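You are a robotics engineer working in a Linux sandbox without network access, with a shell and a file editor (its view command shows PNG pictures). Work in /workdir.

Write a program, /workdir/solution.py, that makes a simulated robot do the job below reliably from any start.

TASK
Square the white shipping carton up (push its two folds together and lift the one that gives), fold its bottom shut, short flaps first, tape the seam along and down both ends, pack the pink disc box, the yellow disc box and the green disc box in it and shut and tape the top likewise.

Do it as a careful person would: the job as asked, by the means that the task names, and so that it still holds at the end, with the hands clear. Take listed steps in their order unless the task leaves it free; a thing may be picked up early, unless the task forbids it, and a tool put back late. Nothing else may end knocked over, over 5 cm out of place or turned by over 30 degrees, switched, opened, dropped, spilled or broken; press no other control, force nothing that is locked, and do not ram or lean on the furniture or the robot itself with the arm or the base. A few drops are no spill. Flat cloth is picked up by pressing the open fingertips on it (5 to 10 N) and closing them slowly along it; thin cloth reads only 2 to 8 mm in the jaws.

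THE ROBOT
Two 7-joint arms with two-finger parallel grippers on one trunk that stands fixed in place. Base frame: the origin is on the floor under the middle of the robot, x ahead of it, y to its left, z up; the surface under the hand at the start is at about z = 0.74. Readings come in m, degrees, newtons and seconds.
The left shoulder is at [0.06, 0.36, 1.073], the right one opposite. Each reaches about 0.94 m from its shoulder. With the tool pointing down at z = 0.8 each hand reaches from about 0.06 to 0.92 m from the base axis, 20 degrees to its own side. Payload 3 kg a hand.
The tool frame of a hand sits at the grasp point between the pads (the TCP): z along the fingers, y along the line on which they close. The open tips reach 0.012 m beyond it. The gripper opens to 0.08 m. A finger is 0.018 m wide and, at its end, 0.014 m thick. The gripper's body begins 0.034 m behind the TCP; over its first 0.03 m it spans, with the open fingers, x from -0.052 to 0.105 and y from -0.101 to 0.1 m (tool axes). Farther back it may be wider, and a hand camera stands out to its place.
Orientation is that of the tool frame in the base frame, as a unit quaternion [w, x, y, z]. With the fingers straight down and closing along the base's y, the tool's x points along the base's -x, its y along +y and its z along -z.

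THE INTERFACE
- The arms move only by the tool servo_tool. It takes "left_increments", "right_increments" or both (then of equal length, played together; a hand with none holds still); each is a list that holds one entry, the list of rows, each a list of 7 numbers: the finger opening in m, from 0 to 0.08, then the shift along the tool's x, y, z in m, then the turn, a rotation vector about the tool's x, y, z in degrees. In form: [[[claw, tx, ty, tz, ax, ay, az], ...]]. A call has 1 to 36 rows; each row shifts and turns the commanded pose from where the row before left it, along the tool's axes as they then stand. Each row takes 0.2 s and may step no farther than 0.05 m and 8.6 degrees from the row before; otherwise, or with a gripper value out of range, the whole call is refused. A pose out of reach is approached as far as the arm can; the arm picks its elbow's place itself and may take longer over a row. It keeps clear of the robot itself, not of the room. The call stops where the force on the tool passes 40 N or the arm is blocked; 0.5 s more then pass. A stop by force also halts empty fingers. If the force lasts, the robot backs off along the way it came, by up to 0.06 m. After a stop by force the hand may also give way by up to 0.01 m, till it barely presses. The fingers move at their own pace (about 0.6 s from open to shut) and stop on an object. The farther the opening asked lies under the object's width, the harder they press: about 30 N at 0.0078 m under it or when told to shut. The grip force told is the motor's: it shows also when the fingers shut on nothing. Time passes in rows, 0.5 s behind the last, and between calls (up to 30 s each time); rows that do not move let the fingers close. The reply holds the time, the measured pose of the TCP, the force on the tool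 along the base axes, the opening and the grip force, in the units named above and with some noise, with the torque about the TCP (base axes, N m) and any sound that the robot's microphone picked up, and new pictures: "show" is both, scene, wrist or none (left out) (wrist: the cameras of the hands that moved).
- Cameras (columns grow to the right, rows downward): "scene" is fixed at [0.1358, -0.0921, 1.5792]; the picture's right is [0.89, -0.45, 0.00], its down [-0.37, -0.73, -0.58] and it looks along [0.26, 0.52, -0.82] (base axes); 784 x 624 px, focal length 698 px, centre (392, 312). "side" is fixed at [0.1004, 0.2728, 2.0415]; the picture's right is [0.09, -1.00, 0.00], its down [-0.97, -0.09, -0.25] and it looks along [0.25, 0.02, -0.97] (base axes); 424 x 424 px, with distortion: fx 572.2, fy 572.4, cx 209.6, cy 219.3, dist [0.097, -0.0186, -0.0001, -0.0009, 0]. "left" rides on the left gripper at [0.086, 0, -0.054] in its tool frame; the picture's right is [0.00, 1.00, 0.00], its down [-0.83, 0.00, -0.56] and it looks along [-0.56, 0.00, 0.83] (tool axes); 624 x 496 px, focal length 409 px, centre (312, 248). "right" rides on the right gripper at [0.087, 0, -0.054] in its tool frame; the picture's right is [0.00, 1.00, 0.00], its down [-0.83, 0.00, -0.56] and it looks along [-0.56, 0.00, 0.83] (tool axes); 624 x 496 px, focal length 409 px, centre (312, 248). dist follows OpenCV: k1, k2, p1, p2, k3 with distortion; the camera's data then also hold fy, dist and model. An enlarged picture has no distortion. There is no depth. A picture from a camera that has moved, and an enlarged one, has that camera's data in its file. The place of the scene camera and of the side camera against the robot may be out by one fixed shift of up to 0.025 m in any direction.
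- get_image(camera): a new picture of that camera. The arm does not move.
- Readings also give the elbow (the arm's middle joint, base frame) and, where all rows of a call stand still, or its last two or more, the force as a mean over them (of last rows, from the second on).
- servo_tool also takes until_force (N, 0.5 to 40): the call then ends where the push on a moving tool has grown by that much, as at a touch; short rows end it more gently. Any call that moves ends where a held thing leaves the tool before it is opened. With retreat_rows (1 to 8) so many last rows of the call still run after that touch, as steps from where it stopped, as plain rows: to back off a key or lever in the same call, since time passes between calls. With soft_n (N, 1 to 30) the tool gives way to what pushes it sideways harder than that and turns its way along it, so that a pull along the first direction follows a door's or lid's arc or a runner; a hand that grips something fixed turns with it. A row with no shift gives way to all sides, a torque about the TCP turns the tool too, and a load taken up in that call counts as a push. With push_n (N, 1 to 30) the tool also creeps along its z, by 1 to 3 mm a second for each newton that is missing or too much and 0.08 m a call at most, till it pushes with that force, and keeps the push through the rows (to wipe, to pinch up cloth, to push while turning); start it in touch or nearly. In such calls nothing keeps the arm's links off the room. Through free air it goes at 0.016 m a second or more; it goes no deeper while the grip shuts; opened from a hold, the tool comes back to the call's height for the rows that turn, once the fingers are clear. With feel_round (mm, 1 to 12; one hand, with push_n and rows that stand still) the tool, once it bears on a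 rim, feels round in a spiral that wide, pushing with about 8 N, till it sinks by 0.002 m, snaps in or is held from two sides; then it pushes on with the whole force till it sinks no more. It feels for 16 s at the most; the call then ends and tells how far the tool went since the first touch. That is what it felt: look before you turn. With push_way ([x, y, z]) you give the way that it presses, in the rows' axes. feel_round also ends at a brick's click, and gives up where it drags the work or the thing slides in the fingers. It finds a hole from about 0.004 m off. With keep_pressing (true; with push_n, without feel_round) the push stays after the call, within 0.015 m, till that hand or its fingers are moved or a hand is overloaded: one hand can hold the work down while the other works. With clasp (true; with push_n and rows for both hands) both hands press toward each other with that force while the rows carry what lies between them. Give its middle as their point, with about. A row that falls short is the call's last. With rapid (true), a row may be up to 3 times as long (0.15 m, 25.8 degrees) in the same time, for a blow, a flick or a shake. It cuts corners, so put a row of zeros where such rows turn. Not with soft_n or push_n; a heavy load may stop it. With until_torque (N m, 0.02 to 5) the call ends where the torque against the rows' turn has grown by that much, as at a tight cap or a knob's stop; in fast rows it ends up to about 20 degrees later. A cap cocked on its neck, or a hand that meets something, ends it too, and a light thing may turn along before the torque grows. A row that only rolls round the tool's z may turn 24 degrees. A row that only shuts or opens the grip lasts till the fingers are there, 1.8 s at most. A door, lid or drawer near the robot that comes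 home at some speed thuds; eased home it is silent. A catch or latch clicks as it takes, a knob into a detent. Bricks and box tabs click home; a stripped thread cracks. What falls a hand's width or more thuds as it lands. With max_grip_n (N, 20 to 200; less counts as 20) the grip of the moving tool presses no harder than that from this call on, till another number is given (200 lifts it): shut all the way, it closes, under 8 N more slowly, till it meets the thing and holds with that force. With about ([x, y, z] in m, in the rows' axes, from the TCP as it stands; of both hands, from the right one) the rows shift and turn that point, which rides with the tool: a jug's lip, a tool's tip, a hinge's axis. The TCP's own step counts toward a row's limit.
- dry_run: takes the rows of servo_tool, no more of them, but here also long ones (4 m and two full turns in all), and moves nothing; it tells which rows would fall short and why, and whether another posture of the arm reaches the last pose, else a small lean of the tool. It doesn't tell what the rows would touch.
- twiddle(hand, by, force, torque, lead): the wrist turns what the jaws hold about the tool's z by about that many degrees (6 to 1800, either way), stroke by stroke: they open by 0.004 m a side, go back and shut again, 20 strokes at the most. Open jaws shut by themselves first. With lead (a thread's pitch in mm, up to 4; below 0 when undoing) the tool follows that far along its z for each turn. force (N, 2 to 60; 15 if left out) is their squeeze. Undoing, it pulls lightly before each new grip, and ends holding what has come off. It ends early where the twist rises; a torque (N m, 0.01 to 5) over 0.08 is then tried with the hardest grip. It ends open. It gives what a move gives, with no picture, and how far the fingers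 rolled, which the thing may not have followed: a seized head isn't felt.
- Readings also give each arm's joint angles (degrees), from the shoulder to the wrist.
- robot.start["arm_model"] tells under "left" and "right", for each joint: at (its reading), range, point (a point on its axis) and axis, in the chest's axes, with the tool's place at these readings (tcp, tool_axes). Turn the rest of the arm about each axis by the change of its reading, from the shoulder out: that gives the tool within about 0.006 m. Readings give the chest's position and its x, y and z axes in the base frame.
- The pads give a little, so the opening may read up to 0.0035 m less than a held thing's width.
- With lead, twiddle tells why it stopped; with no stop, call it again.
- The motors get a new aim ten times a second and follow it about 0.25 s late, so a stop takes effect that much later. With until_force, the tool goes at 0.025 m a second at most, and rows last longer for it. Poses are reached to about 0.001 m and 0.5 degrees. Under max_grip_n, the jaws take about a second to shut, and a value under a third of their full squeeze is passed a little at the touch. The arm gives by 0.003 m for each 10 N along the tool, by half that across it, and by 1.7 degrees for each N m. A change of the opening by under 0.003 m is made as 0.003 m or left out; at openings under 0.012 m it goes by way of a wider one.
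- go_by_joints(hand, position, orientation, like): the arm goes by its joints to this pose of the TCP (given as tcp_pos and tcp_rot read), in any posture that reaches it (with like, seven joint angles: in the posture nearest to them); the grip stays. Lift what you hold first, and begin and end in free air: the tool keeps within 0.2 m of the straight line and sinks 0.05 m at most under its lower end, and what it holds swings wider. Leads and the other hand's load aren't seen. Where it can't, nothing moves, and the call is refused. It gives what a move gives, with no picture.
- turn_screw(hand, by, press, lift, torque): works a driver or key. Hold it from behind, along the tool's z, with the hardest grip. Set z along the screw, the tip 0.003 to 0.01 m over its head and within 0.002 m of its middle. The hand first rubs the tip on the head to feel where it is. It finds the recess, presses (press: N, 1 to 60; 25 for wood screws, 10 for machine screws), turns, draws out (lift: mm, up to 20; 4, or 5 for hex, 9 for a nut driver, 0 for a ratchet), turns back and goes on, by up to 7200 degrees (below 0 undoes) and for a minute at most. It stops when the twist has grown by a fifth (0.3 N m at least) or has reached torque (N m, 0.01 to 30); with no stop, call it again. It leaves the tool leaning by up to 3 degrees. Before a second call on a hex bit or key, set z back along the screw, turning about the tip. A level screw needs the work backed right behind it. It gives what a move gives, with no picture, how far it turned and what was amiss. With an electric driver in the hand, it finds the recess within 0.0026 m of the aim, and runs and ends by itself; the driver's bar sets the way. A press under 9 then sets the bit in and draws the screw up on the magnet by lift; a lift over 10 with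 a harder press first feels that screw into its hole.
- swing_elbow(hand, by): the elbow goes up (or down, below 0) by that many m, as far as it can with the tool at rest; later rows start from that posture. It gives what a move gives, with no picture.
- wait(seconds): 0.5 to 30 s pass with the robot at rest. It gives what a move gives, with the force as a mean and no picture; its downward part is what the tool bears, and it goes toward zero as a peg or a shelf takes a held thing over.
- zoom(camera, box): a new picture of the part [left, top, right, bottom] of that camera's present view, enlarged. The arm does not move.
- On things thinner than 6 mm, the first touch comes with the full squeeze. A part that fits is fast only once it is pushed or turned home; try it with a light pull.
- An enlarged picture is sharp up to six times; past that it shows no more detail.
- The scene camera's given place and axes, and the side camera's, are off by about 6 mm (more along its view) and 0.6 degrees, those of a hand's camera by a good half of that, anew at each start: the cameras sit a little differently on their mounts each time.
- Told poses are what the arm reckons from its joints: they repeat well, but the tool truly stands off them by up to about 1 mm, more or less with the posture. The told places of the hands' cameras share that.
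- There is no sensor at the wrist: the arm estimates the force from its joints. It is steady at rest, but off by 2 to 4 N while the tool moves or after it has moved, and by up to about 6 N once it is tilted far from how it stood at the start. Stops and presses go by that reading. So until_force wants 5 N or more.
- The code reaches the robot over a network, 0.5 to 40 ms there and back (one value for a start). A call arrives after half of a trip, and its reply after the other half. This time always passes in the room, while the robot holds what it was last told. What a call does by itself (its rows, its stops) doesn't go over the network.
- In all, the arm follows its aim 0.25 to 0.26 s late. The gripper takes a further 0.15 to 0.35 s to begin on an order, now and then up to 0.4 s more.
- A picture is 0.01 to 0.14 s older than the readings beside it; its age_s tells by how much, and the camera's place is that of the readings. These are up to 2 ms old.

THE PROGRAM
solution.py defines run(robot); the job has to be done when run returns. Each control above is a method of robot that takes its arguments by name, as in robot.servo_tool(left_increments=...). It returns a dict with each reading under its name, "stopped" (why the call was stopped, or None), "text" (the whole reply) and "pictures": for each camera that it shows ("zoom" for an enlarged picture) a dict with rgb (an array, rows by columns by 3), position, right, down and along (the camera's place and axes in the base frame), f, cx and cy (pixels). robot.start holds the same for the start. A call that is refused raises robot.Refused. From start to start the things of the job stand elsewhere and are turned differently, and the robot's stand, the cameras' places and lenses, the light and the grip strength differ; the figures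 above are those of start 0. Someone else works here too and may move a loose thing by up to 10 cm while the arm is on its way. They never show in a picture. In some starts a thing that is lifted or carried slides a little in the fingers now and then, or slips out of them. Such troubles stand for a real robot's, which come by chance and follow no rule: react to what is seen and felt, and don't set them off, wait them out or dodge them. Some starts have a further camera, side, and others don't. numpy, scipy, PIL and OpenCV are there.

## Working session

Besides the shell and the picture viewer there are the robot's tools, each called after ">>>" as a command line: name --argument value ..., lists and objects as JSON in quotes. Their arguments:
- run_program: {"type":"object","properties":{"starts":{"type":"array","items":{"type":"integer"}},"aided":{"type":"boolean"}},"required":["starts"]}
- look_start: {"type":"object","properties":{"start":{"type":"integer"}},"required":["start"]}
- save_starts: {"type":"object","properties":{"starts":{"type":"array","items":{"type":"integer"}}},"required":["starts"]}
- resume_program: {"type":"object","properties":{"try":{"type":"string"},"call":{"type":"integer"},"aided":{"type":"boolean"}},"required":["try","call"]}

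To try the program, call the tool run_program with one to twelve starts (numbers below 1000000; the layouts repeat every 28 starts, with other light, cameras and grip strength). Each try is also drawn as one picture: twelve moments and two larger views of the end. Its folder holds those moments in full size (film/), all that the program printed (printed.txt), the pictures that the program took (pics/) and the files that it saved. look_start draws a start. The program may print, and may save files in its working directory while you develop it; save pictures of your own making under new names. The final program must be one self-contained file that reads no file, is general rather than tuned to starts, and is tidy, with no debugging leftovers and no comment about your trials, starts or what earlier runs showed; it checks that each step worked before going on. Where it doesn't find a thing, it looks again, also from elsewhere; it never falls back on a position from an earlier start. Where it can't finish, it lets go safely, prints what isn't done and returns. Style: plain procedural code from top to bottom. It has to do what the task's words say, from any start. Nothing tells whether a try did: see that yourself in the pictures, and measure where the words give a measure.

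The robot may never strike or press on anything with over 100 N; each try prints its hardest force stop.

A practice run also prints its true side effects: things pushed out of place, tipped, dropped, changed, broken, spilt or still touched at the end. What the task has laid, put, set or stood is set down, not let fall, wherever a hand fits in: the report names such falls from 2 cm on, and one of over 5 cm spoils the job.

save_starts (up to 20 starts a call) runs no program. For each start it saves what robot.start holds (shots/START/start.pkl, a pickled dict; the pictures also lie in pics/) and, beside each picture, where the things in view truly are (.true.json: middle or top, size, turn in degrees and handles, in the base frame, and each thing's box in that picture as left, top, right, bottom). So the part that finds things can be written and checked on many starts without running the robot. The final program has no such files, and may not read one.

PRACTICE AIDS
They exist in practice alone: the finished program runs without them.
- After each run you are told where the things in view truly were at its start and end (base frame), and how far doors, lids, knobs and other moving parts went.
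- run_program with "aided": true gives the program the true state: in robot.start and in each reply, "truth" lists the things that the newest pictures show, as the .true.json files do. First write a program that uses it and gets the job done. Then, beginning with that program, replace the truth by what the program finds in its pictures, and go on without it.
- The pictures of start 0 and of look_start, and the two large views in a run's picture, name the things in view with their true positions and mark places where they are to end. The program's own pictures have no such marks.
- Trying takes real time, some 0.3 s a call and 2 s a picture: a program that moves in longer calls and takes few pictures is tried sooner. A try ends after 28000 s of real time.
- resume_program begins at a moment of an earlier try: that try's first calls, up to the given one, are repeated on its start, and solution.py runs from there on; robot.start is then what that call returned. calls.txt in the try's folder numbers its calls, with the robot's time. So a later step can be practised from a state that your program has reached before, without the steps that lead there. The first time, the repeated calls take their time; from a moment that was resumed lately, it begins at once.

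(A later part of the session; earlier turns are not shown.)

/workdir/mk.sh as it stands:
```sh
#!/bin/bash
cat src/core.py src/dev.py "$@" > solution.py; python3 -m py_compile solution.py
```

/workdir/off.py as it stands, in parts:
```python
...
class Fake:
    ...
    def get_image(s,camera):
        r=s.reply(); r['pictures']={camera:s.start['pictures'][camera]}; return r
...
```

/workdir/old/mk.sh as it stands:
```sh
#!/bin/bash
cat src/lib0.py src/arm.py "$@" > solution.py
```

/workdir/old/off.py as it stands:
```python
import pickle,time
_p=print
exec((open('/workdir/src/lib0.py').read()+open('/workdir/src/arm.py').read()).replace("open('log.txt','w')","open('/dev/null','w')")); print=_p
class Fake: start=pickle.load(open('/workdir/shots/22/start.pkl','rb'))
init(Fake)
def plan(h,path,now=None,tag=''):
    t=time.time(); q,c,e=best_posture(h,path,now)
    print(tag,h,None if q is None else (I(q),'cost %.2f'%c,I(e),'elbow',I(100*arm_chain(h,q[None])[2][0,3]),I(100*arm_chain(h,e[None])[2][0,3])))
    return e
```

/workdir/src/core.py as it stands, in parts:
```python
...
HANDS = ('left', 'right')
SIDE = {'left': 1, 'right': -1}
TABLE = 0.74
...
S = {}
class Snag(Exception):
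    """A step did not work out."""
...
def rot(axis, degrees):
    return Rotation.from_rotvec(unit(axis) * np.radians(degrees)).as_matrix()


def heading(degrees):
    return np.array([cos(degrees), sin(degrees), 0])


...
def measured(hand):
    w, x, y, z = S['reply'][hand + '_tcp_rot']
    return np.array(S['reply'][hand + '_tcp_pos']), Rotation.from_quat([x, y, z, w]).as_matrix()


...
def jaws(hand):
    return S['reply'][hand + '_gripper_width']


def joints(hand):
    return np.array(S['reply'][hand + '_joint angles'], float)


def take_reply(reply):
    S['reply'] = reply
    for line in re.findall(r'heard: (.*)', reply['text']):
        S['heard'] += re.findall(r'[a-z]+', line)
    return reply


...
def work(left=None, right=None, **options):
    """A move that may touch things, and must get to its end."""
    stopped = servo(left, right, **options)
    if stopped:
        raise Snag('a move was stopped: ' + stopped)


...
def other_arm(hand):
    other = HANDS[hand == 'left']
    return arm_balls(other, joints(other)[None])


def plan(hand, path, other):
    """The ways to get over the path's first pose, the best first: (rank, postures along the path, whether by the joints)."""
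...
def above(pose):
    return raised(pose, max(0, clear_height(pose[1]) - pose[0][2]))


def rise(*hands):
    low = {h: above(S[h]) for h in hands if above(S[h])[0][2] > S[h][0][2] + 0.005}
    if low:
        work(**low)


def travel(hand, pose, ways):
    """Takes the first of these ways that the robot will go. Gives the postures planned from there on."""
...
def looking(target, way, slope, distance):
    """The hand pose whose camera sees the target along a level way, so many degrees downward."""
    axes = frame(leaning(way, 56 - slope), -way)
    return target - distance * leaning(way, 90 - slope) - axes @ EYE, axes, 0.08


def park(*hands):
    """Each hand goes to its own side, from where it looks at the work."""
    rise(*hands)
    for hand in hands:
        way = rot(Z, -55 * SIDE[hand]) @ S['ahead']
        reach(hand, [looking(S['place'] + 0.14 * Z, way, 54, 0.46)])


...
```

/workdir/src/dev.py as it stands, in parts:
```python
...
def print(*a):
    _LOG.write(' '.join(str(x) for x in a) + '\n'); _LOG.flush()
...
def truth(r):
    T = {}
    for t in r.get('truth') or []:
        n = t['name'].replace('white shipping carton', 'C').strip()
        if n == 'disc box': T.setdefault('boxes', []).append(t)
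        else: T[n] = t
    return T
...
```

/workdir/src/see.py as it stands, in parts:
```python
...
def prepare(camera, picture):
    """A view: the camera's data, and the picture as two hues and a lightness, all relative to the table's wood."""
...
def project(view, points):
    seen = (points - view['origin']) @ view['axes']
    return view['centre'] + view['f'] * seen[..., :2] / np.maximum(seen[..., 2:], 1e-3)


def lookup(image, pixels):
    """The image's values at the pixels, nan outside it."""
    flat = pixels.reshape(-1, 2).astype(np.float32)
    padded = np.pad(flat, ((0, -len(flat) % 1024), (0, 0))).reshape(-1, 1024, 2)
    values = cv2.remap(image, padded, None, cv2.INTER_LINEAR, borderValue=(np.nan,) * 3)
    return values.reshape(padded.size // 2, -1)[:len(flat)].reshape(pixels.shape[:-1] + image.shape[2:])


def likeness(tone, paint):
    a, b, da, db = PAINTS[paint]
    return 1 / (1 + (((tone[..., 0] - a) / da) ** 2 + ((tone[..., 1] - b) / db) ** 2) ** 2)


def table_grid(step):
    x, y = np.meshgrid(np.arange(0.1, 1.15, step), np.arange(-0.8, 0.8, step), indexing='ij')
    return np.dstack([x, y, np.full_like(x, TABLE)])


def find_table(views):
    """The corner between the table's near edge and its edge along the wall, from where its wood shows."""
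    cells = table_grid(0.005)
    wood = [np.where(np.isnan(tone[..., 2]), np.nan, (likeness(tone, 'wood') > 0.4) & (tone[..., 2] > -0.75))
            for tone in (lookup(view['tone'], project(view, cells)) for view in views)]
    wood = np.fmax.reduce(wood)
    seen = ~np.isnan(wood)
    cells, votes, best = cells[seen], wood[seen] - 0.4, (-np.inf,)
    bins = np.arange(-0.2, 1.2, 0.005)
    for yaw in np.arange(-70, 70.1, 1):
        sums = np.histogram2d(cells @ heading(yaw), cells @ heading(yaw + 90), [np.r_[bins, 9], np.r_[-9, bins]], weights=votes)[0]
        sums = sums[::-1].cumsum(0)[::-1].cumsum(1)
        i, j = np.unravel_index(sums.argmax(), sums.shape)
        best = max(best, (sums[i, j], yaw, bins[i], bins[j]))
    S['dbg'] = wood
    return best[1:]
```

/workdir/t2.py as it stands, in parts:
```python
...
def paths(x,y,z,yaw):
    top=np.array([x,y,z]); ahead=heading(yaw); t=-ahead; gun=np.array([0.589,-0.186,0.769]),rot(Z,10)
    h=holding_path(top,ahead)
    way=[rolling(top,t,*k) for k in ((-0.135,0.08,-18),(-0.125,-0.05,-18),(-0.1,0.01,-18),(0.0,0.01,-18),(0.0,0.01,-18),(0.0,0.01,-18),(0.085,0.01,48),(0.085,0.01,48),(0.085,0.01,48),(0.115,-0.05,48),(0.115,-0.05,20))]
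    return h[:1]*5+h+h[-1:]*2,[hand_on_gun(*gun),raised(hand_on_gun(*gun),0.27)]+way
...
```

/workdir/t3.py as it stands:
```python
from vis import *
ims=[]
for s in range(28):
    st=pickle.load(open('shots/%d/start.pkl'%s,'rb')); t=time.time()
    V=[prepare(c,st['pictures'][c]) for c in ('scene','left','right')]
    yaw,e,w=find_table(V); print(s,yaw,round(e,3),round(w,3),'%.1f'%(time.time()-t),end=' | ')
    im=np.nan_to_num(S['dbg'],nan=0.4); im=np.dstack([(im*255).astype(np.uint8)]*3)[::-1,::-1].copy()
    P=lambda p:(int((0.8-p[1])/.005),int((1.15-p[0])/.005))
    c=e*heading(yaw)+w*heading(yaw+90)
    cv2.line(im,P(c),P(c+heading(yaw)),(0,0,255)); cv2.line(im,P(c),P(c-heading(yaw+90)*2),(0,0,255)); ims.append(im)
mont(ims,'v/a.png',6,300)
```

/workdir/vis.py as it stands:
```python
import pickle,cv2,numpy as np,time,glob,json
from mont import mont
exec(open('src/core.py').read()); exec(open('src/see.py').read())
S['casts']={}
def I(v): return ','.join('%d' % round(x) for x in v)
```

View /workdir/v/a.png

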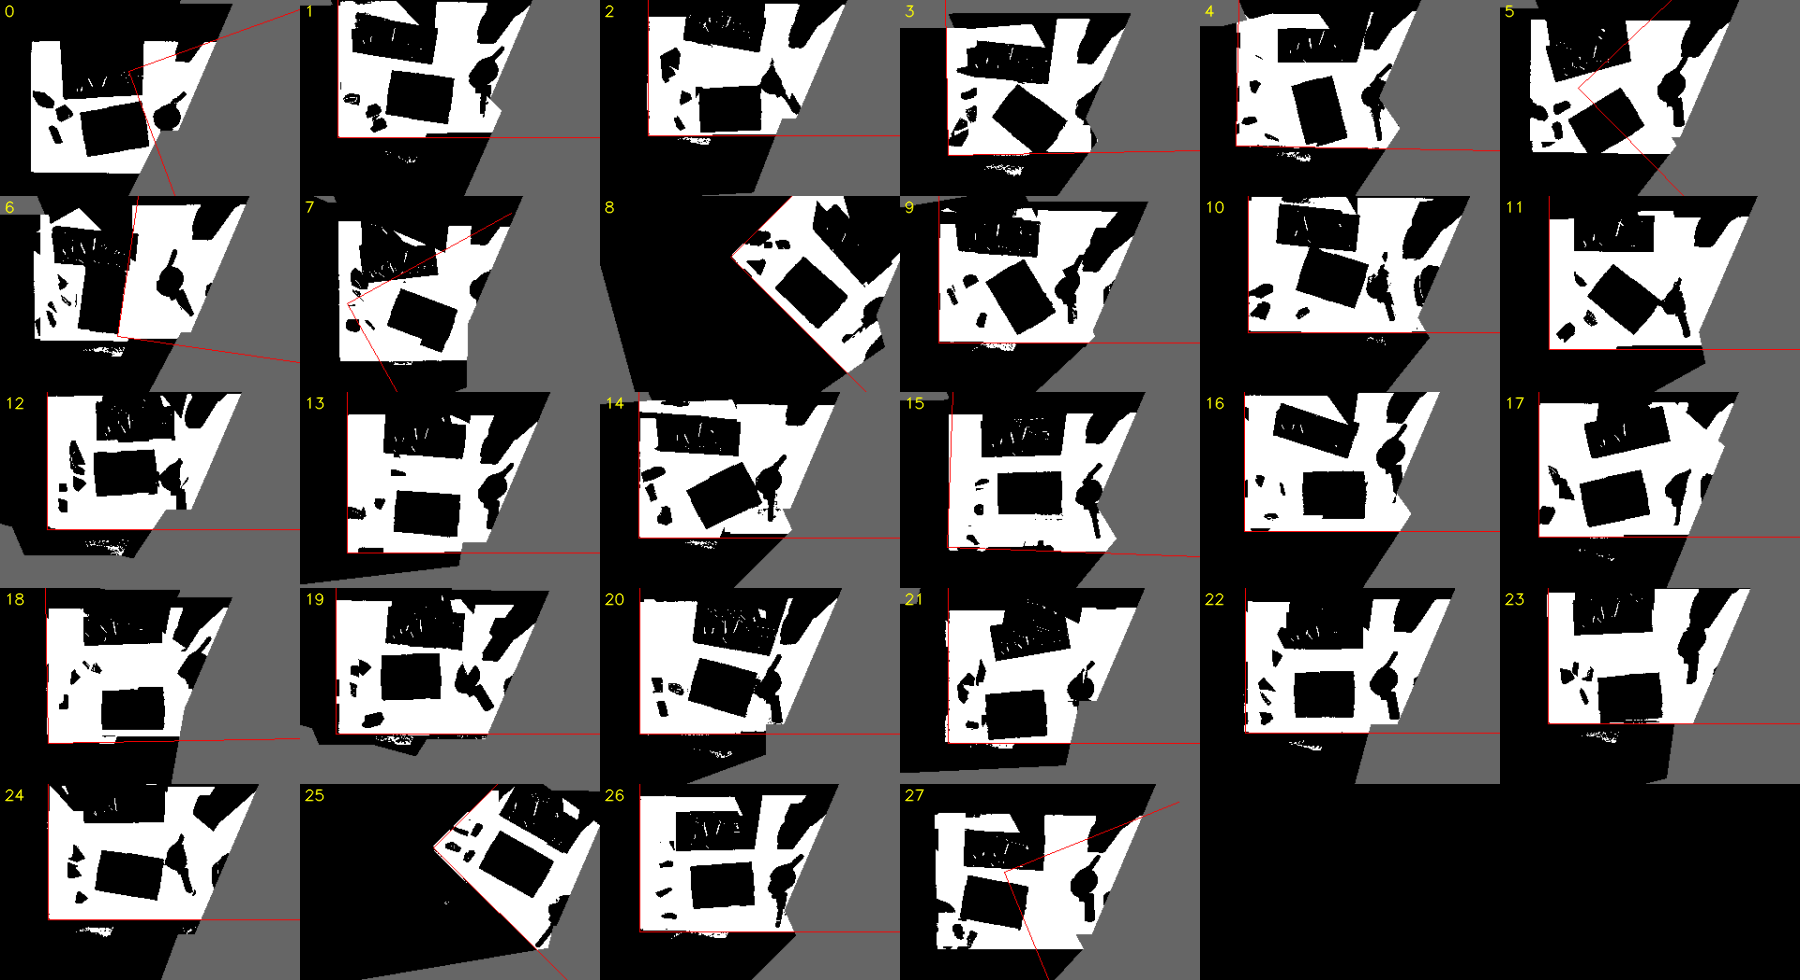

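```bash
cd /workdir; python3 - <<'E'
s=open('src/see.py').read()
i=s.index('def table_grid'); s=s[:i]+'''def find_table(views):
    """The table's direction, its near edge and its edge along the wall, from where its wood shows."""
    x, y = np.meshgrid(np.arange(0.1, 1.15, 0.005), np.arange(-0.8, 0.8, 0.005), indexing='ij')
    cells = np.dstack([x, y, np.full_like(x, TABLE)])
    tones = [lookup(view['tone'], project(view, cells)) for view in views]
    wood = np.any([(likeness(tone, 'wood') > 0.4) & (tone[..., 2] > -0.75) for tone in tones], 0)
    cells = cells[cv2.morphologyEx(np.uint8(wood), cv2.MORPH_OPEN, np.ones((9, 9))) > 0]
    if len(cells) < 2000:
        raise Snag('the table is not seen')
    found = []
    for yaw in np.arange(-60, 60.1, 0.5):
        ahead, left = cells @ heading(yaw), cells @ heading(yaw + 90)
        near, far_left = np.percentile(ahead, 0.3), np.percentile(left, 99.7)
        found.append((np.exp((near - ahead) / 0.03).sum() + np.exp((left - far_left) / 0.03).sum(), yaw, near, far_left))
    S['dbg'] = wood
    return max(found)[1:]
'''
open('src/see.py','w').write(s)
E
sed -i "s/np.nan_to_num(S\['dbg'\],nan=0.4)/S['dbg']*1./" t3.py; python3 t3.py
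```

```text
0 0.0 0.225 0.63 0.2 | 1 1.0 0.421 0.577 0.2 | 2 -0.5 0.421 0.545 0.2 | 3 1.5 0.328 0.527 0.2 | 4 0.0 0.36 0.6 0.2 | 5 0.0 0.325 0.63 0.2 | 6 1.0 0.382 0.599 0.2 | 7 0.5 0.268 0.582 0.2 | 8 -45.5 0.513 0.658 0.2 | 9 0.0 0.365 0.585 0.2 | 10 -0.5 0.42 0.543 0.2 | 11 1.0 0.337 0.522 0.2 | 12 0.0 0.415 0.54 0.2 | 13 0.0 0.29 0.54 0.2 | 14 1.0 0.377 0.574 0.2 | 15 -1.5 0.301 0.556 0.2 | 16 0.0 0.405 0.555 0.2 | 17 1.0 0.377 0.573 0.2 | 18 1.5 0.332 0.53 0.2 | 19 1.0 0.368 0.584 0.2 | 20 0.0 0.37 0.58 0.2 | 21 0.0 0.32 0.545 0.2 | 22 0.0 0.375 0.55 0.2 | 23 0.0 0.425 0.535 0.2 | 24 0.0 0.425 0.535 0.2 | 25 -44.5 0.513 0.623 0.2 | 26 0.0 0.355 0.58 0.2 | 27 0.5 0.266 0.598 0.2 | 
```

```bash
cd /workdir; python3 - <<'E'
s=open('src/core.py').read()
old=s[s.index('def park(*hands)'):]
new='''def reach_one_of(hand, paths):
    """Takes the hand over the first pose of the first path that is easy for the arm, or else of the easiest. Tells which."""
    rise(hand)
    found = []
    for k, path in enumerate(paths):
        found += [(ways[0][0] + 0.2 * k, k, ways) for ways in [plan(hand, path, other_arm(hand))] if ways]
        if found and found[-1][0] < 1.5:
            break
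    if not found:
        raise Snag('the %s arm has no posture for the next move' % hand)
    _, best, ways = min(found, key=lambda entry: entry[:2])
    travel(hand, above(paths[best][0]), ways)
    return best


def park(*hands):
    """Each hand goes to its own side, from where it looks at the work."""
    rise(*hands)
    for hand in hands:
        views = [(55, 54, 0.46), (40, 50, 0.48), (25, 42, 0.52), (15, 35, 0.6)]
        reach_one_of(hand, [[looking(S['place'] + 0.14 * Z, rot(Z, -aside * SIDE[hand]) @ S['ahead'], slope, distance)]
                            for aside, slope, distance in views])


def begin(robot):
    S.update(robot=robot, heard=[], casts={}, arms=robot.start['arm_model'], chest=np.array(robot.start['chest position']))
    S.update(wall=(Y, 0.54), tallest=1.01, ahead=X, place=np.array([0.55, 0.12, TABLE]))
    take_reply(robot.start)
    for hand in HANDS:
        S[hand] = measured(hand) + (min(jaws(hand), 0.08),)
'''
open('src/core.py','w').write(s.replace(old,new))
E
cat > src/x1.py <<'E'
def dump(tag, cams=('left','right','scene')):
    T, pics = {}, {}
    for cam in cams:
        r = S['robot'].get_image(camera=cam); t = truth(r); pics[cam] = r['pictures'][cam]
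        boxes = T.get('boxes', [])
        boxes += [b for b in t.get('boxes', []) if not any(np.allclose(b['centre'], c['centre'], atol=0.005) for c in boxes)]
        T.update(t); T['boxes'] = boxes
    T['q'] = {h: joints(h) for h in HANDS}
    S['g'] = S.get('g', 0) + 1
    if not S.get('offline'): pickle.dump((pics, T), open('g%02d_%s.pkl' % (S['g'], tag), 'wb'))
def run(robot):
    begin(robot)
    yaw,near,left=find_table([prepare(c,robot.start['pictures'][c]) for c in ('scene','left','right')])
    S['ahead']=heading(yaw); S['wall']=(heading(yaw+90),left+0.01)
    S['place']=(near+0.2)*heading(yaw)+(left-0.43)*heading(yaw+90)+TABLE*Z
    try:
        park('right','left'); dump('survey')
    except Snag as e: print('snag',e)
E
./mk.sh src/see.py src/x1.py; for s in 0 8 25 1; do python3 off.py $s; done
```

```text
ok: 6 calls, 5 s, cpu 0.3
ok: 6 calls, 4 s, cpu 0.3
ok: 6 calls, 4 s, cpu 0.3
ok: 6 calls, 5 s, cpu 0.3
```

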